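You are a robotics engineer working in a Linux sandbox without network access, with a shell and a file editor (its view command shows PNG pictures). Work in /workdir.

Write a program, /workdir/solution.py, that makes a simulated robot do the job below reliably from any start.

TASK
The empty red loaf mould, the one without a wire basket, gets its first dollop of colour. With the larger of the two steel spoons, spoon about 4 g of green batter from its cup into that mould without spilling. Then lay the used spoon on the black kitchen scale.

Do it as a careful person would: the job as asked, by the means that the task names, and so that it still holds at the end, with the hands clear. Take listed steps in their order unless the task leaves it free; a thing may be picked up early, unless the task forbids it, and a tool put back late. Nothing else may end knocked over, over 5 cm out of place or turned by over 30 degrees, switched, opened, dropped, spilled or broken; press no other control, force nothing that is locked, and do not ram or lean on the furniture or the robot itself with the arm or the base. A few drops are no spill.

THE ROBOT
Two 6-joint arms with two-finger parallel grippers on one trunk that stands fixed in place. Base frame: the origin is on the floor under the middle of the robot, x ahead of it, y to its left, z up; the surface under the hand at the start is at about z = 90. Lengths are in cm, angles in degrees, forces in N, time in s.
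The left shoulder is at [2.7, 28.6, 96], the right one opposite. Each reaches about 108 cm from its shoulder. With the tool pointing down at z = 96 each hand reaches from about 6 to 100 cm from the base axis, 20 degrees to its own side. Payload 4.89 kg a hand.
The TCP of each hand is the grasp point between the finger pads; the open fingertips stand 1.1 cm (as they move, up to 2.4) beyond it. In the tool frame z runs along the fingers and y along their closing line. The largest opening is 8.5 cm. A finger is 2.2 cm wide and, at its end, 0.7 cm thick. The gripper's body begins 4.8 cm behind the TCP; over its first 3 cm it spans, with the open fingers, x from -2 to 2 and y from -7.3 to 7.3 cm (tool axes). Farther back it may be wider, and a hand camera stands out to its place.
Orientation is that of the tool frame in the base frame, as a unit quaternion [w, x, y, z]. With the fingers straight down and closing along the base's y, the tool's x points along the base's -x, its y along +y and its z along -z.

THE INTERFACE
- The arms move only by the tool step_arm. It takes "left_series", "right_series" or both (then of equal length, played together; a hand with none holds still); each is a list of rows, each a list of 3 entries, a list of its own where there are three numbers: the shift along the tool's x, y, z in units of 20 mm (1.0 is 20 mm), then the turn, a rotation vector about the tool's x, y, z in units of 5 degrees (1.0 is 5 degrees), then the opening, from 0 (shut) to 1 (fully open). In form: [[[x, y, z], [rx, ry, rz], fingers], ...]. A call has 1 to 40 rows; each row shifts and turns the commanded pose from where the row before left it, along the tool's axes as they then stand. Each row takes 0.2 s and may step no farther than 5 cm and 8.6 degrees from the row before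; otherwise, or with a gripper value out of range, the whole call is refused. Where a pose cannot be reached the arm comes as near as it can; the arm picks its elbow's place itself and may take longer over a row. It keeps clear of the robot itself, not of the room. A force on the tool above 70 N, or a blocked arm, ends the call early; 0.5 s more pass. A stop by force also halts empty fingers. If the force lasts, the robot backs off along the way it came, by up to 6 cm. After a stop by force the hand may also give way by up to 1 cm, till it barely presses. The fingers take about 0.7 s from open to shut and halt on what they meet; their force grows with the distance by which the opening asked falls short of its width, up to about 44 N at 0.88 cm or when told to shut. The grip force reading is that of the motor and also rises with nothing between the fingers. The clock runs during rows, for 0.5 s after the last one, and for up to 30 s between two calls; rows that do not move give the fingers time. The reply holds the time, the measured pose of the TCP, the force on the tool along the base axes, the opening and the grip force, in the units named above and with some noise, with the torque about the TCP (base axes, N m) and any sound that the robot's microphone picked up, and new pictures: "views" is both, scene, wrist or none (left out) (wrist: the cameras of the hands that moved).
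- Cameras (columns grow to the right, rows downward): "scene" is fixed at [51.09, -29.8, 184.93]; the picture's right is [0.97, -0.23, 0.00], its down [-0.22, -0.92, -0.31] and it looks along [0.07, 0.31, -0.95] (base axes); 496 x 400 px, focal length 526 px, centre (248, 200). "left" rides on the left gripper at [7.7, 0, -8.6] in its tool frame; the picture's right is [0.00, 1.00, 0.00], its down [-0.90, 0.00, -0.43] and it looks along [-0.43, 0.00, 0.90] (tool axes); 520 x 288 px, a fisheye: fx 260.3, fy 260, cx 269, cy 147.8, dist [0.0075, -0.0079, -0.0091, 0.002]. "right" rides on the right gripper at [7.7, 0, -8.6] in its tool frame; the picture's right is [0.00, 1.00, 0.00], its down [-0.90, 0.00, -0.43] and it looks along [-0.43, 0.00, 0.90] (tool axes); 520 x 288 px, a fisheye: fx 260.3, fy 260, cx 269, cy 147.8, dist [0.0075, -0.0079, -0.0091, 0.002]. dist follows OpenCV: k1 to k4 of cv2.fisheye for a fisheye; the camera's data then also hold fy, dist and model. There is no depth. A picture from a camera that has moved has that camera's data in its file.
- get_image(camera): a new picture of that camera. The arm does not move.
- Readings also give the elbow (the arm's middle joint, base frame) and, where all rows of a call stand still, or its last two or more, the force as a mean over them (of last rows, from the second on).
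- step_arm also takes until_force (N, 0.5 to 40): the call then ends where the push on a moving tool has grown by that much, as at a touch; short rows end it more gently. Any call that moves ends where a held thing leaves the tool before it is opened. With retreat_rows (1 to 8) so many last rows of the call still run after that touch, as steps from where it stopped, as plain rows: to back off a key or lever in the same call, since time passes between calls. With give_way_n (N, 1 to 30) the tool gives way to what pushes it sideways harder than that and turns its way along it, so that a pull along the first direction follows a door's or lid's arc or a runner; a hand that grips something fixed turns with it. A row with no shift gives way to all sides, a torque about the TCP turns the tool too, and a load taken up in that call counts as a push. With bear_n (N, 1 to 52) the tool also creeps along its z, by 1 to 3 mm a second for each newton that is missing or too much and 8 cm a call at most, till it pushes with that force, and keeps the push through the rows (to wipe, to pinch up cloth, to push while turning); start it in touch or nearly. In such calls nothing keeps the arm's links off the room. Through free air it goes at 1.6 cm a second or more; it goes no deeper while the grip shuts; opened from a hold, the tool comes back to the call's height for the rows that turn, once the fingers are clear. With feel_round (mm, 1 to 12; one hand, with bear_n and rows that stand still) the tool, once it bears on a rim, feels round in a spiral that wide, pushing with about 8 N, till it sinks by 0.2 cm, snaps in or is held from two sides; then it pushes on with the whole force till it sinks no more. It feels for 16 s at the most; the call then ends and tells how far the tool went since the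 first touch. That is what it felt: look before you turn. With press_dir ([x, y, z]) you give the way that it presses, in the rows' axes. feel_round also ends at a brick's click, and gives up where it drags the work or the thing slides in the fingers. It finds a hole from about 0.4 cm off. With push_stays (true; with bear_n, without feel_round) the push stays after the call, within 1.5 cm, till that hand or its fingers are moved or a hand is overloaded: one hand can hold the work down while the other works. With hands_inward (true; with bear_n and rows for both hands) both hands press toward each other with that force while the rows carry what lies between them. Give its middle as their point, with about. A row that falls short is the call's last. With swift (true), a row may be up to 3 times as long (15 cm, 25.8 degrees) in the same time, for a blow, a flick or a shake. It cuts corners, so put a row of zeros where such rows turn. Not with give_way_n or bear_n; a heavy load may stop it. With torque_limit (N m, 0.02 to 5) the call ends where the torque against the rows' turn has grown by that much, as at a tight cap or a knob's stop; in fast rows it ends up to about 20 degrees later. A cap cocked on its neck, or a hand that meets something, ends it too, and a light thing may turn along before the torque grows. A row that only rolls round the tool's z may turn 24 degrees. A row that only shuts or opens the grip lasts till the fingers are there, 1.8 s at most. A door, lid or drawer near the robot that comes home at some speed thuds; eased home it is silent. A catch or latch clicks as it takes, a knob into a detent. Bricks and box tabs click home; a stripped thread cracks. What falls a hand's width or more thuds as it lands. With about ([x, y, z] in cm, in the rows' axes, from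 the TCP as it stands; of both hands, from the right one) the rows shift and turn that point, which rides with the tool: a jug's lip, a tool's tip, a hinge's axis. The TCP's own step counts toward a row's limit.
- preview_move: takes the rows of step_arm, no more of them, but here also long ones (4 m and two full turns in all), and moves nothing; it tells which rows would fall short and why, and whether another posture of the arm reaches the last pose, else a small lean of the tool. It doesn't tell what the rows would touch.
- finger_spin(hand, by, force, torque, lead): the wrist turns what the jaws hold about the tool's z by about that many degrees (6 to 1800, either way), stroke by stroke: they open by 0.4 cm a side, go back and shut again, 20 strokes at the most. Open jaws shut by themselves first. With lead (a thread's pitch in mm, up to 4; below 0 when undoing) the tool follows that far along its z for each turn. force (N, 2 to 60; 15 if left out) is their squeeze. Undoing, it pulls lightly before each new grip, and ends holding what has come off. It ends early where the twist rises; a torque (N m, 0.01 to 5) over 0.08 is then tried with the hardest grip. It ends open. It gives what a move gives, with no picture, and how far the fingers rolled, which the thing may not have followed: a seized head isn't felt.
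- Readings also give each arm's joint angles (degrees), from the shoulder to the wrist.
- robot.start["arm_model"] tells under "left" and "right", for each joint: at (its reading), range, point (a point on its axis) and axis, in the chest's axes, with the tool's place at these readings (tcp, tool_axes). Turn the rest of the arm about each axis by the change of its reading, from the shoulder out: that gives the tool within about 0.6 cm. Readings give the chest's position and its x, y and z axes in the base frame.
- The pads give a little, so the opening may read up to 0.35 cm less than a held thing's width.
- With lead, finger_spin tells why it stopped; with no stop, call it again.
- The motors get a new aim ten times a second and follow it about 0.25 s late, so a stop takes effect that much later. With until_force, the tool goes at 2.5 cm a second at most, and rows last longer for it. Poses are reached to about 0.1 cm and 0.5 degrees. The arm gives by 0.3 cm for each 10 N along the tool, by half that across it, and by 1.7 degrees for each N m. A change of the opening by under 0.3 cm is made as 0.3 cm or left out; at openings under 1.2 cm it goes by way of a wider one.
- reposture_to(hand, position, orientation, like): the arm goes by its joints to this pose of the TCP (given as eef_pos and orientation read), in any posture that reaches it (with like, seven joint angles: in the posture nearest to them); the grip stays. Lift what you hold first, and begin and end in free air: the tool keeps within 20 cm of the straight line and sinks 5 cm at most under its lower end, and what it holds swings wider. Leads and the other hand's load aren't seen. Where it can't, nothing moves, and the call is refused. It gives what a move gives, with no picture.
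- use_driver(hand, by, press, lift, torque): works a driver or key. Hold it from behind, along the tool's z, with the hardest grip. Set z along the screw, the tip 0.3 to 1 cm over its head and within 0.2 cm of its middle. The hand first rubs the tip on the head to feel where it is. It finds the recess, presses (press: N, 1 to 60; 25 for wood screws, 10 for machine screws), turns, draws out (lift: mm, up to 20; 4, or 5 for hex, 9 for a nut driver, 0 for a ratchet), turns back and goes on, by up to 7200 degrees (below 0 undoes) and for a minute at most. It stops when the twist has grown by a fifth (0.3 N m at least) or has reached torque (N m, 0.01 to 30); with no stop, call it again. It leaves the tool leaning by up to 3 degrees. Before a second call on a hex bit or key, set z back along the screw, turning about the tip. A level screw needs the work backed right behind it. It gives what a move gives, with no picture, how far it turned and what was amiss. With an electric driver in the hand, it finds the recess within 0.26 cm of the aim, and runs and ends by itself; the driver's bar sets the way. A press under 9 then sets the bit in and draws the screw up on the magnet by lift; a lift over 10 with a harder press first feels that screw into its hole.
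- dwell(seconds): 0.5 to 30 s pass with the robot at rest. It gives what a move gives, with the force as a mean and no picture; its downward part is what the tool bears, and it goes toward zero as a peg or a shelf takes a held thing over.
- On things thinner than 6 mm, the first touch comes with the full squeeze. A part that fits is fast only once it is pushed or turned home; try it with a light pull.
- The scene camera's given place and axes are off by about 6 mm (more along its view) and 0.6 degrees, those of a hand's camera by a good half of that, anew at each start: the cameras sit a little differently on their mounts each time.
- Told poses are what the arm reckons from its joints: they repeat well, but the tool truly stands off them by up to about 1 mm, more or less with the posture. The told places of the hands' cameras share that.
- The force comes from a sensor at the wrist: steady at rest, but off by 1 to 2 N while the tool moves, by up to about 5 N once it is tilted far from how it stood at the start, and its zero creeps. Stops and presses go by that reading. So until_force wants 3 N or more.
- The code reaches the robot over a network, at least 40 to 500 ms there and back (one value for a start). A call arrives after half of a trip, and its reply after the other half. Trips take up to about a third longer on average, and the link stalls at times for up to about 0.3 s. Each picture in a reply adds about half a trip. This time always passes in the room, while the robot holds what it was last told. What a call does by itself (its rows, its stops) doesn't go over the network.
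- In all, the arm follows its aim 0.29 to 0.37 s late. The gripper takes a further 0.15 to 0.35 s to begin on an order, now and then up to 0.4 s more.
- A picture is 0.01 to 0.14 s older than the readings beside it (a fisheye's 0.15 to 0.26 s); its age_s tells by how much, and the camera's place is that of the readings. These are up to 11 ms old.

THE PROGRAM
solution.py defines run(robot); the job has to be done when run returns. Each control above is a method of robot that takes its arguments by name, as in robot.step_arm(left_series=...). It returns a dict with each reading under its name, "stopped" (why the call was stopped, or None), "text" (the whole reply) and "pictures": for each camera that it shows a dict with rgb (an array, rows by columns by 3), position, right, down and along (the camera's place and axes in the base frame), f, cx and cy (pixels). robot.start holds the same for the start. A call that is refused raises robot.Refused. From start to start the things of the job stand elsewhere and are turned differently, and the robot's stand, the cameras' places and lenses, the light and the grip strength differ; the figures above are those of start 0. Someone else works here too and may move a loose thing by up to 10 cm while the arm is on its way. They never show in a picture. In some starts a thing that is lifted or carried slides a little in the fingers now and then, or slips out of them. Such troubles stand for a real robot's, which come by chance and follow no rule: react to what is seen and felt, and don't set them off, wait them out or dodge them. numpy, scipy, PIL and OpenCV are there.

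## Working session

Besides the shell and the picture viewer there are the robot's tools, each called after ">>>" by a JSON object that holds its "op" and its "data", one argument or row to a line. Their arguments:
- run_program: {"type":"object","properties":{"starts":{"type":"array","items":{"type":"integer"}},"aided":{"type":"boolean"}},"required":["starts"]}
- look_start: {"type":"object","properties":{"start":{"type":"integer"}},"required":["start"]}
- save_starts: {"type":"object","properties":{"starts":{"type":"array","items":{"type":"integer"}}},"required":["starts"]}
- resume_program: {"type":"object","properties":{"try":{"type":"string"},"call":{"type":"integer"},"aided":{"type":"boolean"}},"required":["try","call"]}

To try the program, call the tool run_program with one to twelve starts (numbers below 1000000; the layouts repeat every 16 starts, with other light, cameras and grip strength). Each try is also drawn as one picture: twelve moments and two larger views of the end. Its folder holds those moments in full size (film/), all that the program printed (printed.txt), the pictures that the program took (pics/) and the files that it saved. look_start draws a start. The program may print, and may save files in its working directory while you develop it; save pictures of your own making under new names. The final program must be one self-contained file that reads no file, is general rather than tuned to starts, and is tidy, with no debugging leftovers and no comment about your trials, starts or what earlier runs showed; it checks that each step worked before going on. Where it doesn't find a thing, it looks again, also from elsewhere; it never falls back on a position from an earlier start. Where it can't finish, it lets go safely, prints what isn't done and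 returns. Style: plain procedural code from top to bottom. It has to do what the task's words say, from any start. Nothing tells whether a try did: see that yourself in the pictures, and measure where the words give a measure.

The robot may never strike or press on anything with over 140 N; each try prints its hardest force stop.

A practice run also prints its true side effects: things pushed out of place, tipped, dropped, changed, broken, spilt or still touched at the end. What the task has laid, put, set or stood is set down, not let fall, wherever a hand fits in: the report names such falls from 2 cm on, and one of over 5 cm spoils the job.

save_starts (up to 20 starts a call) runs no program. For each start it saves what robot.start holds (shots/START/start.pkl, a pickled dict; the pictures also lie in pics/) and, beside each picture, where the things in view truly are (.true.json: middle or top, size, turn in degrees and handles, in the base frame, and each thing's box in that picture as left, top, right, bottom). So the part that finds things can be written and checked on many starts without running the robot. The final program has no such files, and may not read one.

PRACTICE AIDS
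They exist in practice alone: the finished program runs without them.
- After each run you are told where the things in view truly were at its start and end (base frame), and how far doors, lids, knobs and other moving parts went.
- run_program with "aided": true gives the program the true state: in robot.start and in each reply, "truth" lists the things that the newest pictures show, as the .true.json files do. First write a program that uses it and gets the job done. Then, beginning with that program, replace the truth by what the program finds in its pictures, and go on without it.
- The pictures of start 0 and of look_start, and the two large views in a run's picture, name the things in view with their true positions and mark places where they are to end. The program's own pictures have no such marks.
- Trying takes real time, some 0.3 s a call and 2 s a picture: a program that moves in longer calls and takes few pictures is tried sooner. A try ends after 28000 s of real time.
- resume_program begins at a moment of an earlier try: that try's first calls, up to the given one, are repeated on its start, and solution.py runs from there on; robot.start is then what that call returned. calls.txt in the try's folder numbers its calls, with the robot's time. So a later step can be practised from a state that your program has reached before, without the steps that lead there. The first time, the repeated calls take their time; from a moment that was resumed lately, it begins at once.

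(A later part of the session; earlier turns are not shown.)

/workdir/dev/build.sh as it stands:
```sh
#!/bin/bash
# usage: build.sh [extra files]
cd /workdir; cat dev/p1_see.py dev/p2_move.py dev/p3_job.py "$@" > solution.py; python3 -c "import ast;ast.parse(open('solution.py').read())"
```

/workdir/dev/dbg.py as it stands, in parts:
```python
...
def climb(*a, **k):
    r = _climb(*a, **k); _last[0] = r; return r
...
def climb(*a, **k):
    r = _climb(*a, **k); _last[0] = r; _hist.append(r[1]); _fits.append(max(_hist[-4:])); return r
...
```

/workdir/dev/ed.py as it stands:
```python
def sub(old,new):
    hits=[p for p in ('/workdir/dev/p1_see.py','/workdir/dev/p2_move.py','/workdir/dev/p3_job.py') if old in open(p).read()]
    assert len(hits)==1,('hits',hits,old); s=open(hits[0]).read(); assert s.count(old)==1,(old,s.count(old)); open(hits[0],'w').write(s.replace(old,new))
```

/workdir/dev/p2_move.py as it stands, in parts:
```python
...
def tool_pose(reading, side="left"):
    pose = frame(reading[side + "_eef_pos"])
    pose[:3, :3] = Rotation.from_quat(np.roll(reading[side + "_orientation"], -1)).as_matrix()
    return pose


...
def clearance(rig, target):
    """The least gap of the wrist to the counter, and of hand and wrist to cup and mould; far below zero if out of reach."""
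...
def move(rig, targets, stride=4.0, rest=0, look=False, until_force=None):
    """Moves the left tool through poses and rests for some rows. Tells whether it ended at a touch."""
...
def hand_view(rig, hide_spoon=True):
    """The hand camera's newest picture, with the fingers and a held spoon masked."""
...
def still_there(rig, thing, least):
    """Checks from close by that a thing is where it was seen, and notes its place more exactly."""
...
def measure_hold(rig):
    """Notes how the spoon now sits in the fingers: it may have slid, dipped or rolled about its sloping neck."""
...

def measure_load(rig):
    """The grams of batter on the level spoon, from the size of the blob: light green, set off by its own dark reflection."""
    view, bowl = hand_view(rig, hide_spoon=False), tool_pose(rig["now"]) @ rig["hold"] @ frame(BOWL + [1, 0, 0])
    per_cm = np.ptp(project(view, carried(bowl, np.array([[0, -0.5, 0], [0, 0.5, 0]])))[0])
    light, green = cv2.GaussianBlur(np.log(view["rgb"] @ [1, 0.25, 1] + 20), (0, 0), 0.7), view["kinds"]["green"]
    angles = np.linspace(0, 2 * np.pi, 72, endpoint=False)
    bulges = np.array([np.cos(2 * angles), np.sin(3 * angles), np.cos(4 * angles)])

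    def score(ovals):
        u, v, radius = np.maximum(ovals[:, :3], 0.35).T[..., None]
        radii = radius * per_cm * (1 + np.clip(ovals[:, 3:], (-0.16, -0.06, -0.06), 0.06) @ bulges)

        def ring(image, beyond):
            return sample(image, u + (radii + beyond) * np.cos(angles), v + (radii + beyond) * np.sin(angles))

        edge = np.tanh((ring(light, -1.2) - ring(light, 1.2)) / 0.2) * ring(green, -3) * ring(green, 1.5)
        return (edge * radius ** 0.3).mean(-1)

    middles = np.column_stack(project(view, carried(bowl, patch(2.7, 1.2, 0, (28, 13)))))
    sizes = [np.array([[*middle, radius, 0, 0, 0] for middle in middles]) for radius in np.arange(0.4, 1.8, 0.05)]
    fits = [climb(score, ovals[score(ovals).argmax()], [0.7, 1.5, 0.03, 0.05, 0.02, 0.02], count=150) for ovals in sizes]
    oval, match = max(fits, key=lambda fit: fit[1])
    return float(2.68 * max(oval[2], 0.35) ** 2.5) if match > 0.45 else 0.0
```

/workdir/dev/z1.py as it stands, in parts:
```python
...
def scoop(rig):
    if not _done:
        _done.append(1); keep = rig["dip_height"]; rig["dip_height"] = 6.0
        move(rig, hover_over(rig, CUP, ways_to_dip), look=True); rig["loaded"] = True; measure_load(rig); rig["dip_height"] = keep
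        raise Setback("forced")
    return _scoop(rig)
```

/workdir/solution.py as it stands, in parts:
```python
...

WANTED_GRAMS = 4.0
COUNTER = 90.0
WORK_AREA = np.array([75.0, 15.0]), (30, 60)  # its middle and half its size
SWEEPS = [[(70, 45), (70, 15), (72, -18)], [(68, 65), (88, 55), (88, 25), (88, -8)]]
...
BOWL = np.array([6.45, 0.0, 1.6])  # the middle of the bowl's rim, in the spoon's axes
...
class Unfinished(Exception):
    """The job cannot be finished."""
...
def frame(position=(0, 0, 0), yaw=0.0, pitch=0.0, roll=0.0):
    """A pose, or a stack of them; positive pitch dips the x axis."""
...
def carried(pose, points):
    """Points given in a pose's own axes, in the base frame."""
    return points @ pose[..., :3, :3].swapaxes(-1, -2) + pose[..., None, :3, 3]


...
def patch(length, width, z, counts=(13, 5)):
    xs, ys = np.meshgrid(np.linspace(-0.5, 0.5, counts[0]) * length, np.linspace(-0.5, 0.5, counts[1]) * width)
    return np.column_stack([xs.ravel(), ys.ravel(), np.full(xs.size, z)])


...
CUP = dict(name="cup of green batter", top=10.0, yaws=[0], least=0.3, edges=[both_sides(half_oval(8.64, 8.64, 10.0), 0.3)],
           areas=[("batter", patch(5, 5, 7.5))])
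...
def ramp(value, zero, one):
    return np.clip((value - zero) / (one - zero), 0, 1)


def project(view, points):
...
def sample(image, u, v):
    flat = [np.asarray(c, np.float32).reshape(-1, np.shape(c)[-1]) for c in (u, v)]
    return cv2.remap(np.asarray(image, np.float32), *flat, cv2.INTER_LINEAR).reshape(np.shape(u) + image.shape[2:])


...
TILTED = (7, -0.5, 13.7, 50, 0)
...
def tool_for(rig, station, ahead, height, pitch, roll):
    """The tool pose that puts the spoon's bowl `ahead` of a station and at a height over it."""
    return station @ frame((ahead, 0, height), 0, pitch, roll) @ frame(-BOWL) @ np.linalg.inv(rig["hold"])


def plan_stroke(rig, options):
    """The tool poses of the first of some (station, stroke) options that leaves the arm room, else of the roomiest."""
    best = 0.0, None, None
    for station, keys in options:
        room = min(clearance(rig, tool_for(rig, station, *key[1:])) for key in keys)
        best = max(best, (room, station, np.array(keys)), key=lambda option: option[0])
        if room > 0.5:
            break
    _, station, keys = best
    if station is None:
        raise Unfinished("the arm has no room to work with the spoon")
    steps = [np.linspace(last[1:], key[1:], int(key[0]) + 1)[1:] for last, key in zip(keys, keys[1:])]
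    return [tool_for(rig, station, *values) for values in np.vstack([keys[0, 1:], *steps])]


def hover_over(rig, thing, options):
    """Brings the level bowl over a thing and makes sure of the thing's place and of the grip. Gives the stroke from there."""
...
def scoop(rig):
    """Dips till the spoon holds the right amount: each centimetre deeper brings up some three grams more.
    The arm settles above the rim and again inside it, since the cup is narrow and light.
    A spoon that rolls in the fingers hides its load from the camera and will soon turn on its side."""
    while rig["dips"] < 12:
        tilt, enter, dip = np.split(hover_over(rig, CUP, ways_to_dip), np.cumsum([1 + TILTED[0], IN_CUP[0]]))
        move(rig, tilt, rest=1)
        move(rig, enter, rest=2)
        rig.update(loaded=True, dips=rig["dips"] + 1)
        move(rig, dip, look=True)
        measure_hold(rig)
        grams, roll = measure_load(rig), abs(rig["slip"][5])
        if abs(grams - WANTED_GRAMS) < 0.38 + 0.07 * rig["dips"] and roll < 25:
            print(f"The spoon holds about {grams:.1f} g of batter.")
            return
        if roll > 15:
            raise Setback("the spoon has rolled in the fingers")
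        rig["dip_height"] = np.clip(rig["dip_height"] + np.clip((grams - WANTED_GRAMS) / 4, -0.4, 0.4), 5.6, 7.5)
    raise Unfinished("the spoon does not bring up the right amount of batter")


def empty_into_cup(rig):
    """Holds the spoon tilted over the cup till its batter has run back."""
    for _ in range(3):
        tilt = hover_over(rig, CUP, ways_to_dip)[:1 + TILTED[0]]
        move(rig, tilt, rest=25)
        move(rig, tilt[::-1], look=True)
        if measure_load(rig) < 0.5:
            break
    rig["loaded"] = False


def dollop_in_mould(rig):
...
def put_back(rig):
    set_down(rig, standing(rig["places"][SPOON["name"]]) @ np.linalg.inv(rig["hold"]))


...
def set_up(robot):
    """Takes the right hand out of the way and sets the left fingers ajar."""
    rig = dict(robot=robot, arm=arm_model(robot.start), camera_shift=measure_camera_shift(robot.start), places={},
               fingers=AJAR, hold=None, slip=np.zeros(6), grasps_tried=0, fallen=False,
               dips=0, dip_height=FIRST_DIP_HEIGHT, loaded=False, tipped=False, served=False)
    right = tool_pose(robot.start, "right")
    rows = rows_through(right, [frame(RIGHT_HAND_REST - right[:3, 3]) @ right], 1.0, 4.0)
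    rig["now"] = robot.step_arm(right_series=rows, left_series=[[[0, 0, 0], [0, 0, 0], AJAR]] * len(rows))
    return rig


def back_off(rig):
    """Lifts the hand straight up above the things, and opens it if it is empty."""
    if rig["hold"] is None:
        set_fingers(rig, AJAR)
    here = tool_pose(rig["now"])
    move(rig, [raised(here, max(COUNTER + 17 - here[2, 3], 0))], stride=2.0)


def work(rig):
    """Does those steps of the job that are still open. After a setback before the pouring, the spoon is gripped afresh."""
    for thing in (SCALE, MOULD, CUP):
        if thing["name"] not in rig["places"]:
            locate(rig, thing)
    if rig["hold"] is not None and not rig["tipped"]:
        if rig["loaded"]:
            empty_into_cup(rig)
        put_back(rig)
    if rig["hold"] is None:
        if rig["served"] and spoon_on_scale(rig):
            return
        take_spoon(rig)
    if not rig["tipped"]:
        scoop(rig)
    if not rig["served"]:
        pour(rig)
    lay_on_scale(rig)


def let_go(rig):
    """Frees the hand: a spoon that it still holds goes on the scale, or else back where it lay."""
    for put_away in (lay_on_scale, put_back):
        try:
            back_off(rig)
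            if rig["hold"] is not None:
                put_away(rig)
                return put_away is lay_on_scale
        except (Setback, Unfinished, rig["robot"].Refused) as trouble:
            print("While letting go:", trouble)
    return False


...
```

View /workdir/v/a.png

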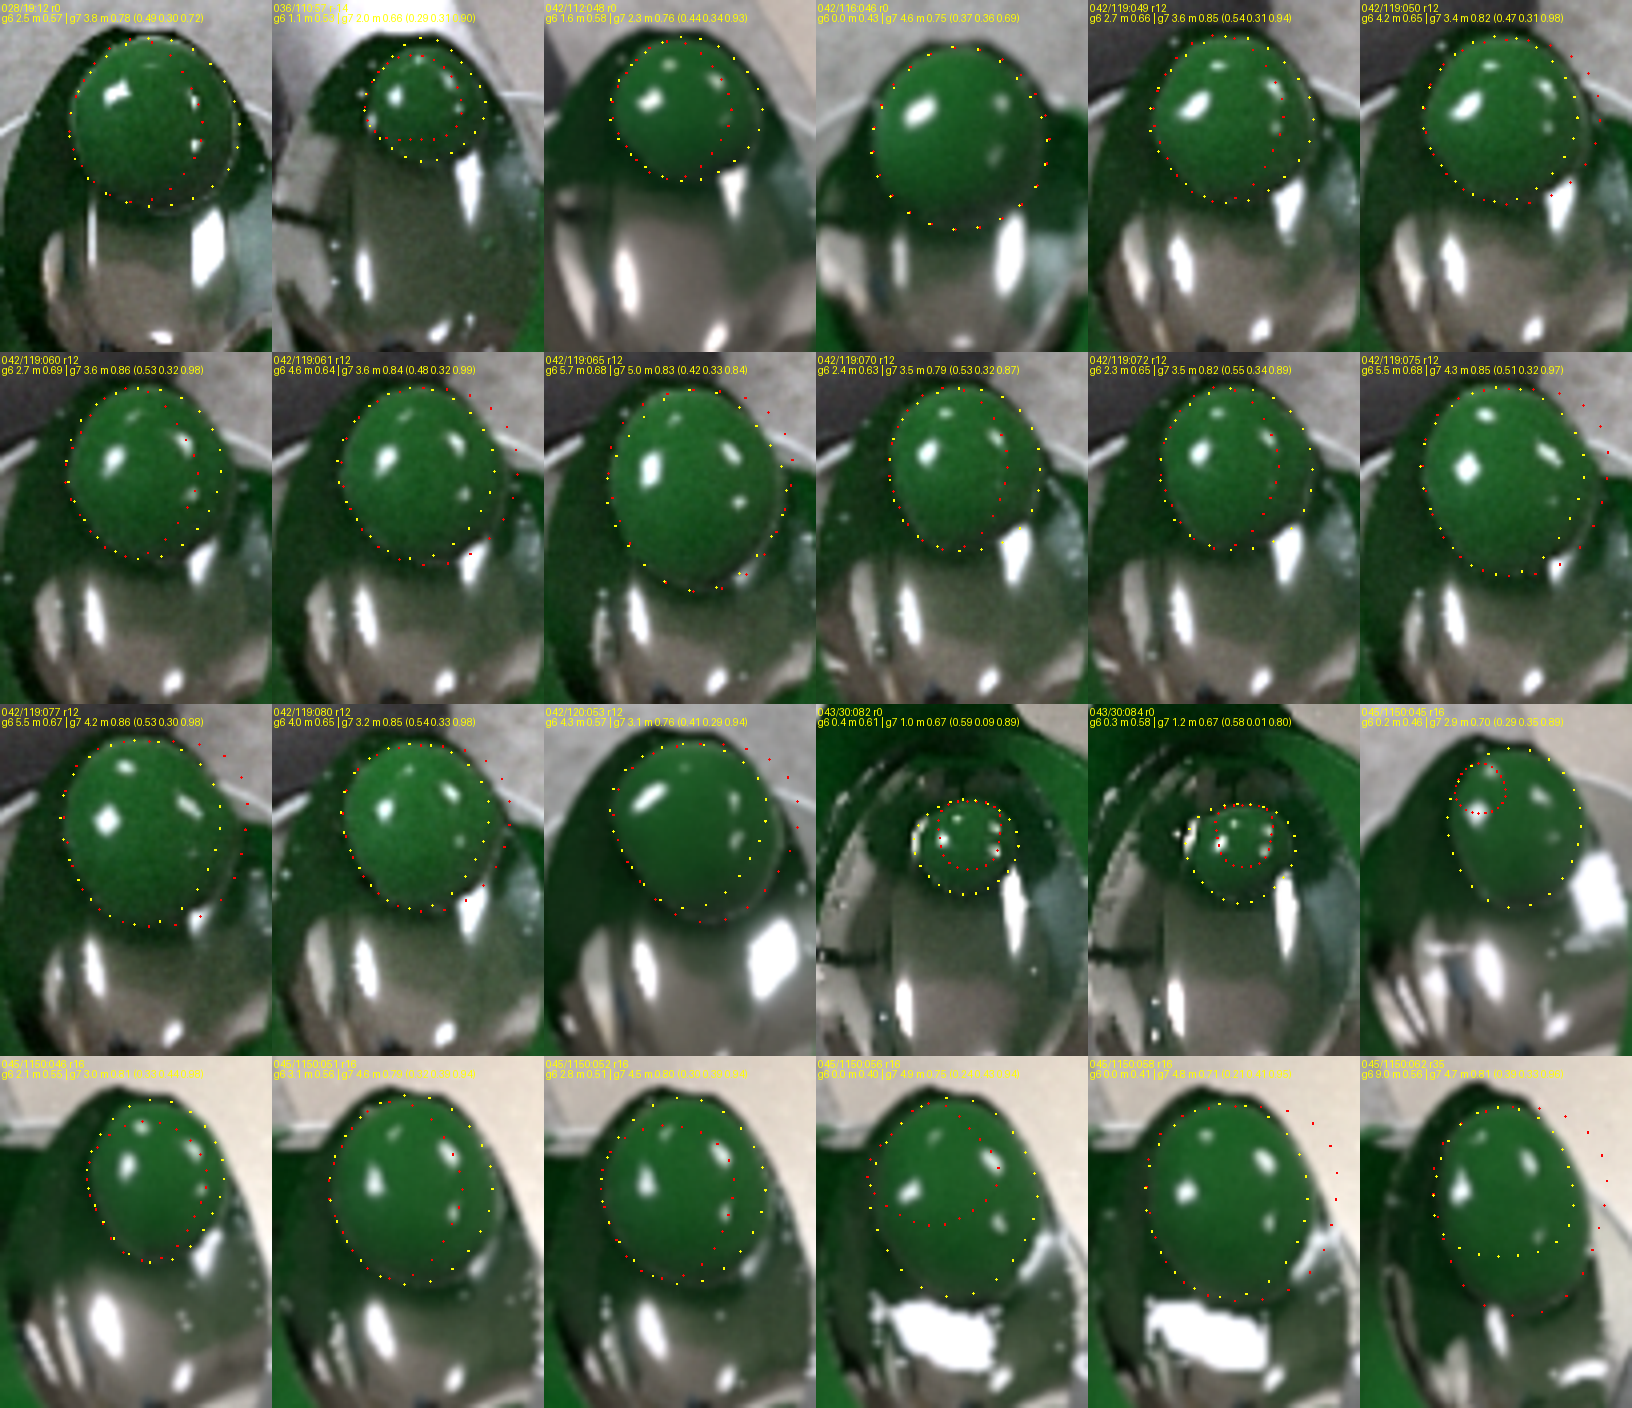

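```bash
cd /workdir/dev && cat ed.py && python3 - <<'E'
exec(open('ed.py').read())
s=open('p2_move.py').read()
i=s.index('def measure_load(rig):')
s=s[:i]+'''def measure_load(rig):
    """The grams of batter on the level spoon, from the size of the blob. Its edge shows against its own dark
    reflection in the bowl, or where it fills the bowl, by the end of its colour. Glints on it are passed over."""
    view, bowl = hand_view(rig, hide_spoon=False), tool_pose(rig["now"]) @ rig["hold"] @ frame(BOWL + [1, 0, 0])
    per_cm = np.ptp(project(view, carried(bowl, np.array([[0, -0.5, 0], [0, 0.5, 0]])))[0])
    middles = np.column_stack(project(view, carried(bowl, patch(2.7, 1.2, 0, (28, 13)))))
    light, green = cv2.GaussianBlur(np.log(view["rgb"] @ [1, 0.25, 1] + 20), (0, 0), 0.7), view["kinds"]["green"]
    colour, disc = cv2.GaussianBlur(view["rgb"] @ [-0.5, 1, -0.5], (0, 0), 0.7), cv2.getStructuringElement(cv2.MORPH_ELLIPSE, (13, 13))
    body = cv2.morphologyEx(colour, cv2.MORPH_CLOSE, disc)
    colour, body = np.array([colour, body]) / max(np.percentile(sample(body, *middles.T), 90), 45)
    glints = (cv2.morphologyEx(cv2.GaussianBlur(light, (0, 0), 1.0), cv2.MORPH_TOPHAT, disc) > 0.35) & (body > 0.6)
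    matt = 1 - cv2.dilate(np.float32(glints), np.ones((5, 5)))
    angles = np.linspace(0, 2 * np.pi, 72, endpoint=False)
    bulges = np.array([np.cos(2 * angles), np.sin(3 * angles), np.cos(4 * angles)])

    def score(ovals):
        u, v, radius = np.maximum(ovals[:, :3], 0.35).T[..., None]
        radii = radius * per_cm * (1 + np.clip(ovals[:, 3:], (-0.09, -0.06, -0.03), 0.05) @ bulges)

        def ring(image, beyond):
            return sample(image, u + (radii + beyond) * np.cos(angles), v + (radii + beyond) * np.sin(angles))

        darkens = np.tanh((ring(light, -1.2) - ring(light, 1.2)) / 0.2) * ring(green, -3) * ring(green, 1.5)
        pales = ramp(ring(colour, -1) - ring(colour, 3), 0.25, 0.55)
        edge = np.maximum(darkens, 0.6 * pales) * ring(matt, 0)
        return ((edge + 0.15 * ramp(ring(body, -6), 0.45, 0.7)) * radius ** 0.3).mean(-1)

    sizes = [np.array([[*middle, radius, 0, 0, 0] for middle in middles]) for radius in np.arange(0.4, 1.8, 0.07)]
    fits = [climb(score, ovals[score(ovals).argmax()], [0.7, 1.5, 0.03, 0.04, 0.02, 0.02], count=100) for ovals in sizes]
    oval, match = max(fits, key=lambda fit: fit[1])
    return float(2.68 * max(oval[2], 0.35) ** 2.5) if match > 0.55 else 0.0
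'''
open('p2_move.py','w').write(s)
sub('''that leaves the arm room, else of the roomiest."""
    best = 0.0, None, None
    for station, keys in options:
        room = min(clearance(rig, tool_for(rig, station, *key[1:])) for key in keys)
        best = max(best, (room, station, np.array(keys)), key=lambda option: option[0])
''','''that leaves the arm room, else of the roomiest.
    A spoon that has rolled in the fingers is left leaning where the arm cannot hold it level."""
    best = 0.0, None, None
    for lean, (station, keys) in product(rig["slip"][5] * np.array([0, 0.5, 1]), options):
        keys = np.add(keys, [0, 0, 0, 0, lean])
        room = min(clearance(rig, tool_for(rig, station, *key[1:])) for key in keys)
        best = max(best, (room, station, keys), key=lambda option: option[0])
''')
sub('''    The arm settles above the rim and again inside it, since the cup is narrow and light.
    A spoon that rolls in the fingers hides its load from the camera and will soon turn on its side."""
    while rig["dips"] < 12:
''','''    The arm settles above the rim and again inside it, since the cup is narrow and light. Every dip may shift it,
    so the leeway grows with each, most with one that does. A spoon that rolls in the fingers will soon turn on its side."""
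    while rig["leeway"] < 1.8:
''')
sub('''        rig.update(loaded=True, dips=rig["dips"] + 1)
        move(rig, dip, look=True)
        measure_hold(rig)
        grams, roll = measure_load(rig), abs(rig["slip"][5])
        if abs(grams - WANTED_GRAMS) < 0.38 + 0.07 * rig["dips"] and roll < 25:
''','''        rig["loaded"] = True
        move(rig, dip, look=True)
        measure_hold(rig)
        rig["leeway"] += 0.1 if still_there(rig, CUP, 0.35) else 0.5
        grams, roll = measure_load(rig), abs(rig["slip"][5])
        if abs(grams - WANTED_GRAMS) < rig["leeway"] and roll < 25:
''')
sub('''    """Holds the spoon tilted over the cup till its batter has run back."""
    for _ in range(3):
        tilt = hover_over(rig, CUP, ways_to_dip)[:1 + TILTED[0]]
        move(rig, tilt, rest=25)
        move(rig, tilt[::-1], look=True)
        if measure_load(rig) < 0.5:
            break
    rig["loaded"] = False
''','''    """Holds a loaded spoon tilted over the cup till its batter has run back."""
    for _ in range(3):
        if rig["loaded"]:
            tilt = hover_over(rig, CUP, ways_to_dip)[:1 + TILTED[0]]
            move(rig, tilt, rest=25)
            move(rig, tilt[::-1], look=True)
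            rig["loaded"] = measure_load(rig) > 0.5
''')
sub('''        if measure_load(rig) < 0.5:
            break
    else:
        raise Unfinished("the batter does not come off the spoon")
''','''        rig["loaded"] = measure_load(rig) > 0.5
        if not rig["loaded"]:
            break
    else:
        raise Unfinished("the batter does not come off the spoon")
''')
sub('''dips=0, dip_height''','''leeway=FIRST_LEEWAY, dip_height''')
sub('''        if rig["loaded"]:
            empty_into_cup(rig)
        put_back(rig)
''','''        empty_into_cup(rig)
        put_back(rig)
''')
sub('''    """Frees the hand: a spoon that it still holds goes on the scale, or else back where it lay."""
    for put_away in (lay_on_scale, put_back):
        try:
            back_off(rig)
            if rig["hold"] is not None:
                put_away(rig)
                return put_away is lay_on_scale
''','''    """Frees the hand: a spoon that it still holds is emptied and goes on the scale, or else back where it lay.
    Tells whether it went on the scale."""
    for step in (empty_into_cup, lay_on_scale, put_back):
        try:
            back_off(rig)
            if rig["hold"] is not None:
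                step(rig)
                if step is lay_on_scale:
                    return True
''')
sub('''WANTED_GRAMS = 4.0
''','''WANTED_GRAMS = 4.0
FIRST_LEEWAY = 0.35  # in grams
''')
E
cd /workdir && dev/build.sh && diff old/v6/solution.py solution.py | head -150; grep -n "dips" dev/dbg.py dev/mock.py; cat runs/048_start2030/calls.txt | head -5; ls runs/048_start2030
```

```text
def sub(old,new):
    hits=[p for p in ('/workdir/dev/p1_see.py','/workdir/dev/p2_move.py','/workdir/dev/p3_job.py') if old in open(p).read()]
    assert len(hits)==1,('hits',hits,old); s=open(hits[0]).read(); assert s.count(old)==1,(old,s.count(old)); open(hits[0],'w').write(s.replace(old,new))
13a14
> FIRST_LEEWAY = 0.35  # in grams
541c542,543
<     """The grams of batter on the level spoon, from the size of the blob: light green, set off by its own dark reflection."""
---
>     """The grams of batter on the level spoon, from the size of the blob. Its edge shows against its own dark
>     reflection in the bowl, or where it fills the bowl, by the end of its colour. Glints on it are passed over."""
543a546
>     middles = np.column_stack(project(view, carried(bowl, patch(2.7, 1.2, 0, (28, 13)))))
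544a548,552
>     colour, disc = cv2.GaussianBlur(view["rgb"] @ [-0.5, 1, -0.5], (0, 0), 0.7), cv2.getStructuringElement(cv2.MORPH_ELLIPSE, (13, 13))
>     body = cv2.morphologyEx(colour, cv2.MORPH_CLOSE, disc)
>     colour, body = np.array([colour, body]) / max(np.percentile(sample(body, *middles.T), 90), 45)
>     glints = (cv2.morphologyEx(cv2.GaussianBlur(light, (0, 0), 1.0), cv2.MORPH_TOPHAT, disc) > 0.35) & (body > 0.6)
>     matt = 1 - cv2.dilate(np.float32(glints), np.ones((5, 5)))
550c558
<         radii = radius * per_cm * (1 + np.clip(ovals[:, 3:], (-0.16, -0.06, -0.06), 0.06) @ bulges)
---
>         radii = radius * per_cm * (1 + np.clip(ovals[:, 3:], (-0.09, -0.06, -0.03), 0.05) @ bulges)
555,556c563,566
<         edge = np.tanh((ring(light, -1.2) - ring(light, 1.2)) / 0.2) * ring(green, -3) * ring(green, 1.5)
<         return (edge * radius ** 0.3).mean(-1)
---
>         darkens = np.tanh((ring(light, -1.2) - ring(light, 1.2)) / 0.2) * ring(green, -3) * ring(green, 1.5)
>         pales = ramp(ring(colour, -1) - ring(colour, 3), 0.25, 0.55)
>         edge = np.maximum(darkens, 0.6 * pales) * ring(matt, 0)
>         return ((edge + 0.15 * ramp(ring(body, -6), 0.45, 0.7)) * radius ** 0.3).mean(-1)
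558,560c568,569
<     middles = np.column_stack(project(view, carried(bowl, patch(2.7, 1.2, 0, (28, 13)))))
<     sizes = [np.array([[*middle, radius, 0, 0, 0] for middle in middles]) for radius in np.arange(0.4, 1.8, 0.05)]
<     fits = [climb(score, ovals[score(ovals).argmax()], [0.7, 1.5, 0.03, 0.05, 0.02, 0.02], count=150) for ovals in sizes]
---
>     sizes = [np.array([[*middle, radius, 0, 0, 0] for middle in middles]) for radius in np.arange(0.4, 1.8, 0.07)]
>     fits = [climb(score, ovals[score(ovals).argmax()], [0.7, 1.5, 0.03, 0.04, 0.02, 0.02], count=100) for ovals in sizes]
562c571
<     return float(2.68 * max(oval[2], 0.35) ** 2.5) if match > 0.45 else 0.0
---
>     return float(2.68 * max(oval[2], 0.35) ** 2.5) if match > 0.55 else 0.0
737c746,747
<     """The tool poses of the first of some (station, stroke) options that leaves the arm room, else of the roomiest."""
---
>     """The tool poses of the first of some (station, stroke) options that leaves the arm room, else of the roomiest.
>     A spoon that has rolled in the fingers is left leaning where the arm cannot hold it level."""
739c749,750
<     for station, keys in options:
---
>     for lean, (station, keys) in product(rig["slip"][5] * np.array([0, 0.5, 1]), options):
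>         keys = np.add(keys, [0, 0, 0, 0, lean])
741c752
<         best = max(best, (room, station, np.array(keys)), key=lambda option: option[0])
---
>         best = max(best, (room, station, keys), key=lambda option: option[0])
789,791c800,802
<     The arm settles above the rim and again inside it, since the cup is narrow and light.
<     A spoon that rolls in the fingers hides its load from the camera and will soon turn on its side."""
<     while rig["dips"] < 12:
---
>     The arm settles above the rim and again inside it, since the cup is narrow and light. Every dip may shift it,
>     so the leeway grows with each, most with one that does. A spoon that rolls in the fingers will soon turn on its side."""
>     while rig["leeway"] < 1.8:
795c806
<         rig.update(loaded=True, dips=rig["dips"] + 1)
---
>         rig["loaded"] = True
797a809
>         rig["leeway"] += 0.1 if still_there(rig, CUP, 0.35) else 0.5
799c811
<         if abs(grams - WANTED_GRAMS) < 0.38 + 0.07 * rig["dips"] and roll < 25:
---
>         if abs(grams - WANTED_GRAMS) < rig["leeway"] and roll < 25:
809c821
<     """Holds the spoon tilted over the cup till its batter has run back."""
---
>     """Holds a loaded spoon tilted over the cup till its batter has run back."""
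811,816c823,827
<         tilt = hover_over(rig, CUP, ways_to_dip)[:1 + TILTED[0]]
<         move(rig, tilt, rest=25)
<         move(rig, tilt[::-1], look=True)
<         if measure_load(rig) < 0.5:
<             break
<     rig["loaded"] = False
---
>         if rig["loaded"]:
>             tilt = hover_over(rig, CUP, ways_to_dip)[:1 + TILTED[0]]
>             move(rig, tilt, rest=25)
>             move(rig, tilt[::-1], look=True)
>             rig["loaded"] = measure_load(rig) > 0.5
837c848,849
<         if measure_load(rig) < 0.5:
---
>         rig["loaded"] = measure_load(rig) > 0.5
>         if not rig["loaded"]:
868c880
<                dips=0, dip_height=FIRST_DIP_HEIGHT, loaded=False, tipped=False, served=False)
---
>                leeway=FIRST_LEEWAY, dip_height=FIRST_DIP_HEIGHT, loaded=False, tipped=False, served=False)
889,890c901
<         if rig["loaded"]:
<             empty_into_cup(rig)
---
>         empty_into_cup(rig)
904,905c915,917
<     """Frees the hand: a spoon that it still holds goes on the scale, or else back where it lay."""
<     for put_away in (lay_on_scale, put_back):
---
>     """Frees the hand: a spoon that it still holds is emptied and goes on the scale, or else back where it lay.
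>     Tells whether it went on the scale."""
>     for step in (empty_into_cup, lay_on_scale, put_back):
909,910c921,923
<                 put_away(rig)
<                 return put_away is lay_on_scale
---
>                 step(rig)
>                 if step is lay_on_scale:
>                     return True
1 3.5 s step_arm
2 3.7 s get_image
3 11.7 s step_arm
4 12.7 s get_image
5 17.7 s step_arm
calls.txt
film
film.png
pics
printed.txt
solution.py
```

```bash
cd /workdir && OMP_NUM_THREADS=1 timeout 550 python3 dev/mock.py 0 3 7 2>&1 | tail -20; python3 dev/t_replay.py runs/048_start2030 132 136 137 141 142 145 148 150 154; cat dev/dbg.py
```

```text
0 t 125 calls 45 worst (np.float64(0.7), 121) unreach 0 end [  0.8   1.2 -50. ] [] The batter
3 t 92 calls 32 worst (np.float64(1.2), 60) unreach 0 end [  0.8   1.2 -50. ] [] The batter
7 t 137 calls 45 worst (np.float64(1.0), 131) unreach 0 end [  0.8   1.2 -50. ] [] The batter
[-0.25  0.26 -0.1 ]
132 True [0. 0. 0. 0. 0. 0.] load 0.00 [ 64.26  -1.3  106.52]
136 True [-0.03 -0.03 -0.05  0.02  1.79 12.08] load 3.41 [ 63.98  -1.08 106.37]
137 True [-0.03 -0.03 -0.05  0.02  1.79 12.08] load 3.09 [ 64.03  -1.04 106.42]
141 True [-0.03 -0.03 -0.05  0.02  1.79 12.08] load 3.95 [ 64.02  -1.03 106.49]
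142 True [-0.03 -0.03 -0.05  0.02  1.79 12.08] load 3.93 [ 63.92  -1.05 106.38]
145 True [-0.03 -0.03 -0.05  0.02  1.79 12.08] load 4.19 [ 64.04  -1.12 106.44]
148 True [-0.03 -0.03 -0.05  0.02  1.79 12.08] load 5.89 [ 64.37  -1.36 106.44]
150 True [-0.03 -0.03 -0.05  0.02  1.79 12.08] load 2.48 [ 64.39  -1.45 106.45]
154 True [-0.03 -0.03 -0.05  0.02  1.79 12.08] load 0.00 [ 64.26  -1.45 106.46]


# ---- debug
import pickle, time as _time
np.set_printoptions(precision=2, suppress=True, linewidth=200)
_N = {'large spoon': 'spoon', 'cup of green batter': 'cup of green batter', 'empty mould': 'empty loaf mould', 'kitchen scale': 'kitchen scale'}
_n = [0]
def _truth(rig, name):
    return next((t for t in rig["now"].get("truth") or [] if t["name"] == _N.get(name, name)), None)
def _dump(rig, tag, **kw):
    _n[0] += 1
    pickle.dump(dict({k: v for k, v in rig.items() if k != "robot"}, **kw), open(f"d{_n[0]:02d}_{tag}.pkl", "wb"))
def _err(rig, thing, place):
    t = _truth(rig, thing["name"])
    if not t: return ""
    per = 360 if thing["name"] == "large spoon" else 1 if thing is CUP else 90
    return "err %s %.1f tilt %s" % (place[:2] - t["centre"][:2], (place[2] - t["yaw"] + per / 2) % per - per / 2, t.get("tilt"))
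_find, _still, _move, _climb, _setup = find, still_there, move, climb, set_up
_rig, _last = {}, [0]
def climb(*a, **k):
    r = _climb(*a, **k); _last[0] = r; return r
def find(view, thing, *a, **k):
    r = _find(view, thing, *a, **k); rig = _rig.get("r")
    hand = "dist" in view
    _log("find", "hand" if hand else "scene", thing["name"], r[0][0], "%.2f" % r[0][1], "next %.2f" % r[1][1], _err(rig, thing, r[0][0]) if hand else "")
    if hand: _dump(rig, "find_" + thing["name"].split()[-1], spot=a[0])
    return r
def still_there(rig, thing, least):
    _dump(rig, "near_" + thing["name"].split()[-1])
    r = _still(rig, thing, least)
    _log("near", thing["name"], _last[0][0], "%.2f" % _last[0][1], _err(rig, thing, _last[0][0]))
    return r
def move(rig, targets, **k):
    _rig["r"] = rig
    try:
        return _move(rig, targets, **k)
    finally:
        n = rig["now"]
        if n["stopped"] or k.get("until_force") or not len(targets):
            _log("  t", n["t"], np.array(n["left_eef_pos"]), "open", n["left_opening"], n["left_gripper_force"], "F", n["left_contact_force"], str(n["stopped"])[:60])
def set_up(robot):
    r = _setup(robot); _log("shift", r["camera_shift"]); return r

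def _log(*a):
    open("log.txt", "a").write(" ".join(map(str, a)) + "\n")
_mh, _ml = measure_hold, measure_load
def measure_hold(rig):
    _dump(rig, "hold")
    r = _mh(rig); t = _truth(rig, "spoon"); P = tool_pose(rig["now"]) @ rig["hold"]
    _log("hold t", rig["now"]["t"], r, rig["slip"], "%.2f" % _fits[-1], "open", rig["now"]["left_opening"], *(("centre err", carried(P, np.array([[0, 0, .9]]))[0] - t["centre"], "tilt", t["tilt"], "est %.0f" % np.degrees(np.arccos(P[2, 2]))) if t else ()))
    return r
def measure_load(rig):
    _dump(rig, "load")
    r = _ml(rig); _log("load %.2f" % r, "%.2f" % _fits[-1]); print("load %.2f" % r, end="; "); return r
_fits = []
def climb(*a, **k):
    r = _climb(*a, **k); _last[0] = r; _hist.append(r[1]); _fits.append(max(_hist[-4:])); return r
_hist = []
_dm, _sd = dollop_in_mould, set_down
def dollop_in_mould(rig):
    r = _dm(rig); _dump(rig, "dollop"); _log("dollop", r, rig["now"]["t"]); return r
def set_down(rig, target):
    _log("set_down", target[:3, 3], "lean %.0f" % np.degrees(np.arccos(-target[2, 2]))); return _sd(rig, target)
_ps = 0
```

```bash
cd /workdir && mkdir -p old/v7 && cp dev/p[123]_*.py solution.py old/v7/ && dev/build.sh dev/dbg.py
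```

```text
(no output)
```

>>> {"op": "run_program", "data": {
  "starts": [2016,2030,1150]
}}

```text
start 2016: the program ran to its end; ended at 140 s after 48 calls; force stops 0; side effects: none; picture: runs/052_start2016/film.png
truly, at the start (base frame, cm): spoon middle [58.9, 10.6, 90.9], turned 74.0 degrees; cup of green batter middle [60.5, -10.1, 95.0], turned 85.0 degrees; empty loaf mould middle [78.4, -0.5, 94.7], turned -98.0 degrees; kitchen scale pan top [71.8, -27.0, 91.8], turned -90.0 degrees; kitchen scale tare button middle [61.4, -32.5, 91.9], slid to -0.0 (shut 0.0, open 0.2); kitchen scale middle [70.0, -27.0, 90.9], turned -90.0 degrees
truly, at the end (base frame, cm): spoon middle [71.1, -26.0, 92.7], turned -50.0 degrees; cup of green batter middle [60.5, -10.1, 95.0], turned 86.0 degrees; empty loaf mould middle [78.4, -0.5, 94.7], turned -98.0 degrees; kitchen scale pan top [71.8, -27.0, 91.8], turned -90.0 degrees; kitchen scale middle [70.0, -27.0, 90.9], turned -90.0 degrees; kitchen scale tare button middle [61.4, -32.5, 91.9], slid to -0.0 (shut 0.0, open 0.2); wire basket middle [101.4, 5.2, 95.7], turned -79.0 degrees; rainbow soap loaf middle [101.5, 4.9, 95.2]; loaf mould middle [101.5, 5.0, 95.3], turned -79.0 degrees; teal spatula spoon middle [93.0, -37.5, 90.4], turned 6.0 degrees
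truly, parts that move: kitchen scale tare button slides from 0 (shut) to 2 (open) mm: -0 at the start, -0 to -0 on the way, -0 at the end; trigger of the thermometer slides from 0 (shut) to 5 (open) mm: -0 at the start, -0 to -0 on the way, -0 at the end
load 3.40; load 3.71; The spoon holds about 3.7 g of batter.
load 0.00; The batter is in the mould and the spoon lies on the scale.

start 2030: the program ran to its end; ended at 551 s after 223 calls; force stops 0; side effects: none; picture: runs/052_start2030/film.png
truly, at the start (base frame, cm): spoon middle [62.6, 52.8, 90.9], turned 127.0 degrees; cup of green batter middle [61.7, -7.0, 95.0], turned -110.0 degrees; empty loaf mould middle [88.5, 1.7, 94.7], turned -92.0 degrees; kitchen scale pan top [76.8, -27.0, 91.8], turned -90.0 degrees; kitchen scale tare button middle [66.4, -32.5, 91.9], slid to -0.0 (shut 0.0, open 0.2); kitchen scale middle [75.0, -27.0, 90.9], turned -90.0 degrees; pink spatula spoon middle [91.2, 30.8, 90.4], turned -47.0 degrees
truly, at the end (base frame, cm): spoon middle [76.1, -25.9, 92.7], turned -50.0 degrees; cup of green batter middle [60.0, -9.8, 95.0], turned -112.0 degrees; empty loaf mould middle [88.5, 1.7, 94.7], turned -92.0 degrees; kitchen scale pan top [76.8, -27.0, 91.8], turned -90.0 degrees; kitchen scale middle [75.0, -27.0, 90.9], turned -90.0 degrees; kitchen scale tare button middle [66.4, -32.5, 91.9], slid to -0.0 (shut 0.0, open 0.2); wire basket middle [106.4, 5.2, 95.7], turned -79.0 degrees; rainbow soap loaf middle [106.5, 5.0, 95.2]; loaf mould middle [106.5, 5.0, 95.3], turned -79.0 degrees
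truly, parts that move: kitchen scale tare button slides from 0 (shut) to 2 (open) mm: -0 at the start, -0 to -0 on the way, -0 at the end; top left drawer unit drawer slides from 0 (shut) to 475 (open) mm: 0 at the start, 0 to 0 on the way, 0 at the end; emulsifying disc turns from 0 (shut) to 360 (open) degrees: 0 at the start, 0 to 0 on the way, 0 at the end
Setback: the spoon is no longer where it was seen
Setback: the spoon has slipped out of the fingers
Setback: the spoon has slipped out of the fingers
Setback: the spoon has slipped out of the fingers
Setback: the spoon has slipped out of the fingers
Setback: the spoon has slipped out of the fingers
Setback: the spoon has slipped out of the fingers
load 1.42; Setback: the spoon has rolled in the fingers
load 1.13; load 0.00; load 4.27; The spoon holds about 4.3 g of batter.
load 0.00; The batter is in the mould and the spoon lies on the scale.

start 1150: the program ran to its end; ended at 129 s after 44 calls; force stops 0; side effects: none; picture: runs/052_start1150/film.png
truly, at the start (base frame, cm): spoon middle [62.6, 52.8, 90.9], turned 127.0 degrees; cup of green batter middle [61.7, -7.0, 95.0], turned -110.0 degrees; empty loaf mould middle [88.5, 1.7, 94.7], turned -92.0 degrees; kitchen scale pan top [76.8, -27.0, 91.8], turned -90.0 degrees; kitchen scale tare button middle [66.4, -32.5, 91.9], slid to -0.0 (shut 0.0, open 0.2); kitchen scale middle [75.0, -27.0, 90.9], turned -90.0 degrees
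truly, at the end (base frame, cm): spoon middle [76.1, -25.7, 92.7], turned -61.0 degrees; cup of green batter middle [61.7, -7.0, 95.0], turned -110.0 degrees; empty loaf mould middle [88.5, 1.7, 94.7], turned -92.0 degrees; kitchen scale pan top [76.8, -27.0, 91.8], turned -90.0 degrees; kitchen scale middle [75.0, -27.0, 90.9], turned -90.0 degrees; kitchen scale tare button middle [66.4, -32.5, 91.9], slid to -0.0 (shut 0.0, open 0.2); wire basket middle [106.4, 5.2, 95.7], turned -79.0 degrees; rainbow soap loaf middle [106.5, 4.9, 95.2]; loaf mould middle [106.5, 5.0, 95.3], turned -79.0 degrees; teal spatula spoon middle [98.0, -37.5, 90.4], turned 6.0 degrees
truly, parts that move: kitchen scale tare button slides from 0 (shut) to 2 (open) mm: -0 at the start, -0 to -0 on the way, -0 at the end; top left drawer unit drawer slides from 0 (shut) to 475 (open) mm: 0 at the start, 0 to 0 on the way, 0 at the end; emulsifying disc turns from 0 (shut) to 360 (open) degrees: 0 at the start, 0 to 0 on the way, 0 at the end; second left drawer unit drawer slides from 0 (shut) to 475 (open) mm: 0 at the start, 0 to 0 on the way, 0 at the end; dial turns from 0 (shut) to 355 (open) degrees: 0 at the start, 0 to 0 on the way, 0 at the end
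load 4.07; The spoon holds about 4.1 g of batter.
load 0.00; The batter is in the mould and the spoon lies on the scale.
```

```bash
cd /workdir && grep -n -E "near cup|load|hold t|find hand cup" runs/052_start2030/log.txt | tail -32; sed -n '150,215p' runs/052_start2030/calls.txt | tr '\n' ';'
```

```text
7:find hand cup of green batter [61.67 -7.33  0.  ] 0.88 next 0.16 
25:hold t 109.2 True [0. 0. 0. 0. 0. 0.] 0.69 open 0.62
37:hold t 155.9 True [0. 0. 0. 0. 0. 0.] 0.70 open 0.66
65:hold t 270.3 True [0. 0. 0. 0. 0. 0.] 0.74 open 0.62
76:hold t 310.6 True [0. 0. 0. 0. 0. 0.] 0.66 open 0.62
99:hold t 400.7 True [0. 0. 0. 0. 0. 0.] 0.76 open 0.62
100:hold t 405.3 True [0. 0. 0. 0. 0. 0.] 0.72 open 0.62
101:near cup of green batter [61.52 -7.21  0.  ] 0.97 
102:hold t 415.2 True [ 0.62 -0.06  0.14  0.06 -1.67 15.47] 0.64 open 0.62
103:near cup of green batter [61.51 -8.67  0.  ] 0.28 
104:load 1.42 0.42
105:hold t 419.3 True [ 0.03 -0.19 -0.08  0.25 -1.02  2.55] 0.70 open 0.62
106:near cup of green batter [60.66 -7.45  0.  ] 0.34 
107:find hand cup of green batter [ 59.95 -10.13   0.  ] 0.71 next 0.12 
108:hold t 426.1 True [ 0.03 -0.19 -0.08  0.25 -1.02  2.55] 0.74 open 0.62
109:near cup of green batter [59.8  -9.99  0.  ] 0.97 
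110:load 1.13 0.35
111:hold t 439.1 True [ 0.03 -0.19 -0.08  0.25 -1.02  2.55] 0.74 open 0.62
112:near cup of green batter [ 59.8  -10.02   0.  ] 0.97 
113:load 0.00 0.13
127:hold t 498.8 True [0. 0. 0. 0. 0. 0.] 0.85 open 0.62
128:hold t 503.4 True [0. 0. 0. 0. 0. 0.] 0.69 open 0.62
129:near cup of green batter [ 59.78 -10.06   0.  ] 0.97 
130:hold t 513.4 True [0. 0. 0. 0. 0. 0.] 0.71 open 0.62
131:near cup of green batter [ 59.82 -10.02   0.  ] 0.97 
132:load 4.27 0.52
133:hold t 517.8 True [0. 0. 0. 0. 0. 0.] 0.67 open 0.62
135:hold t 530.8 True [0. 0. 0. 0. 0. 0.] 0.68 open 0.62
136:load 0.00 0.24
138:hold t 536.7 True [0. 0. 0. 0. 0. 0.] 0.71 open 0.62
150 355.9 s step_arm;151 357.4 s step_arm;152 359.9 s step_arm;153 360.9 s step_arm;154 362.1 s dwell;155 364.2 s step_arm;156 366.3 s step_arm;157 369.2 s step_arm;158 370.5 s get_image;159 372.5 s step_arm;160 374.0 s step_arm;161 376.5 s step_arm;162 378.8 s step_arm;163 381.1 s step_arm;164 383.0 s step_arm;165 385.1 s step_arm;166 388.2 s step_arm;167 390.1 s step_arm;168 394.4 s step_arm;169 395.5 s step_arm;170 397.7 s step_arm;171 399.4 s step_arm;172 400.7 s step_arm;173 405.3 s step_arm;174 408.4 s step_arm;175 410.9 s step_arm;176 415.2 s step_arm;177 417.0 s step_arm;178 419.3 s step_arm;179 422.9 s step_arm;180 426.1 s step_arm;181 434.2 s step_arm;182 437.1 s step_arm;183 439.1 s step_arm;184 447.0 s step_arm;185 449.9 s step_arm;186 453.8 s step_arm;187 456.7 s step_arm;188 458.0 s dwell;189 459.6 s step_arm;190 460.8 s dwell;191 463.1 s step_arm;192 465.2 s step_arm;193 467.7 s step_arm;194 469.1 s get_image;195 471.3 s step_arm;196 472.8 s step_arm;197 475.3 s step_arm;198 477.6 s step_arm;199 479.9 s step_arm;200 481.6 s step_arm;201 483.7 s step_arm;202 486.6 s step_arm;203 488.4 s step_arm;204 492.7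 s step_arm;205 493.7 s step_arm;206 496.0 s step_arm;207 497.5 s step_arm;208 498.8 s step_arm;209 503.4 s step_arm;210 506.6 s step_arm;211 509.1 s step_arm;212 513.4 s step_arm;213 517.8 s step_arm;214 527.1 s step_arm;215 530.8 s step_arm;
```

```bash
cd /workdir && cat dev/t_cupmove.py; cat dev/z2.py; ls runs/052_start2030/pics | sed -n '60,120p' | tr '\n' ' '
```

```text
import sys, pickle, glob, numpy as np
np.set_printoptions(precision=2,suppress=True,linewidth=200)
for d in sorted(sum([glob.glob(f'runs/{r}_start*') for r in sys.argv[1:]],[])):
    out=[]; last=None
    for f in sorted(glob.glob(d+'/d*_near_batter.pkl')+glob.glob(d+'/d*_load.pkl'),key=lambda f:int(f.split('/d')[-1].split('_')[0])):
        rig=pickle.load(open(f,'rb')); t=next((t for t in rig['now'].get('truth') or [] if t['name']=='cup of green batter'),None)
        if not t: continue
        c=np.array(t['centre'][:2])
        if 'load' in f and last is not None and not rig['tipped']: out.append(f"{c-last} e{rig['places']['cup of green batter'][:2]-last}")
        last=c
    print(d[5:],*out)


# ---- from inside the cup (after the enter call): the last call of the dip, in pieces
np.set_printoptions(precision=2, suppress=True, linewidth=200)
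def run(robot):
    rig = dict(robot=robot, now=robot.start, fingers=0.0, hold=np.linalg.inv(SLANTED), places={}, slip=np.zeros(6))
    station = tool_pose(robot.start) @ np.linalg.inv(tool_for(rig, np.eye(4), *IN_CUP[1:]))
    print("station", station[:3, 3], Rotation.from_matrix(station[:3, :3]).as_euler("ZYX", degrees=True), "joints", robot.start["left_joint angles"])
    def show(tag):
        r = robot.get_image(camera="left"); T = {t["name"]: t for t in r["truth"]}; c = T.get("cup of green batter"); n = rig["now"]
        b = carried(np.linalg.inv(station) @ tool_pose(n) @ rig["hold"], BOWL[None])[0]
        print(tag, "t", n["t"], "bowl", b, "F", n["left_contact_force"], "cup", c and (carried(np.linalg.inv(station), np.array([c["centre"]]))[0], c["yaw"], c.get("tilt")))
    def go(keys, **k):
        keys = np.array(keys); steps = [np.linspace(a[1:], b[1:], int(b[0]) + 1)[1:] for a, b in zip(keys, keys[1:])]
        move(rig, [tool_for(rig, station, *v) for v in np.vstack(steps)], **k)
    D = (3, 0.9, 6.45, 56, 0)
    rig["camera_shift"] = np.zeros(3)
    OLD = [OVER_CUP, TILTED, IN_CUP, D, D, *OUT_OF_CUP, OVER_CUP]
    N = (3, 0.3, 6.45, 60, 0)
    NEW = [OVER_CUP, (7, -0.6, 13.7, 50, 0), (6, 0.0, 9.3, 60, 0), N, N, (1, -0.1, 7.7, 56, 0), (1, -0.5, 8.8, 49, 0), (4, -0.8, 11.4, 20, 0), OVER_CUP]
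    yaw0 = Rotation.from_matrix(station[:3, :3]).as_euler("ZYX", degrees=True)[0]
    for i, name in enumerate(PLAN):
        K = NEW if name == "N" else OLD
        if i: go(K[:2], rest=1); go(K[1:3], rest=2)
        else: go([IN_CUP, (2, *K[2][1:])], rest=2)
        go(K[2:], look=True)
        c = next(t for t in rig["now"]["truth"] if t["name"] == "cup of green batter")
        print(name, "cup", carried(np.linalg.inv(station), np.array([c["centre"]]))[0], c["yaw"], "load %.1f" % measure_load(rig), "open", rig["now"]["left_opening"])
        new = standing([*c["centre"][:2], yaw0 + c["yaw"] + 167])
        if np.linalg.norm(new[:2, 3] - station[:2, 3]) > 0.3:
            station = new; move(rig, [tool_for(rig, station, *OVER_CUP[1:])])

PLAN = "NONONONONO"
082_left.png 084_scene.json 084_scene.png 092_left.json 092_left.png 093_scene.json 093_scene.png 095_left.json 095_left.png 104_left.json 104_left.png 105_scene.json 105_scene.png 113_left.json 113_left.png 114_scene.json 114_scene.png 116_left.json 116_left.png 127_left.json 127_left.png 130_left.json 130_left.png 136_left.json 136_left.png 137_left.json 137_left.png 141_left.json 141_left.png 142_scene.json 142_scene.png 149_left.json 149_left.png 152_left.json 152_left.png 157_left.json 157_left.png 158_left.json 158_left.png 163_left.json 163_left.png 164_left.json 164_left.png 165_scene.json 165_scene.png 172_left.json 172_left.png 173_scene.json 173_scene.png 175_left.json 175_left.png 186_left.json 186_left.png 187_scene.json 187_scene.png 194_left.json 194_left.png 196_left.json 196_left.png 202_left.json 202_left.png 
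```

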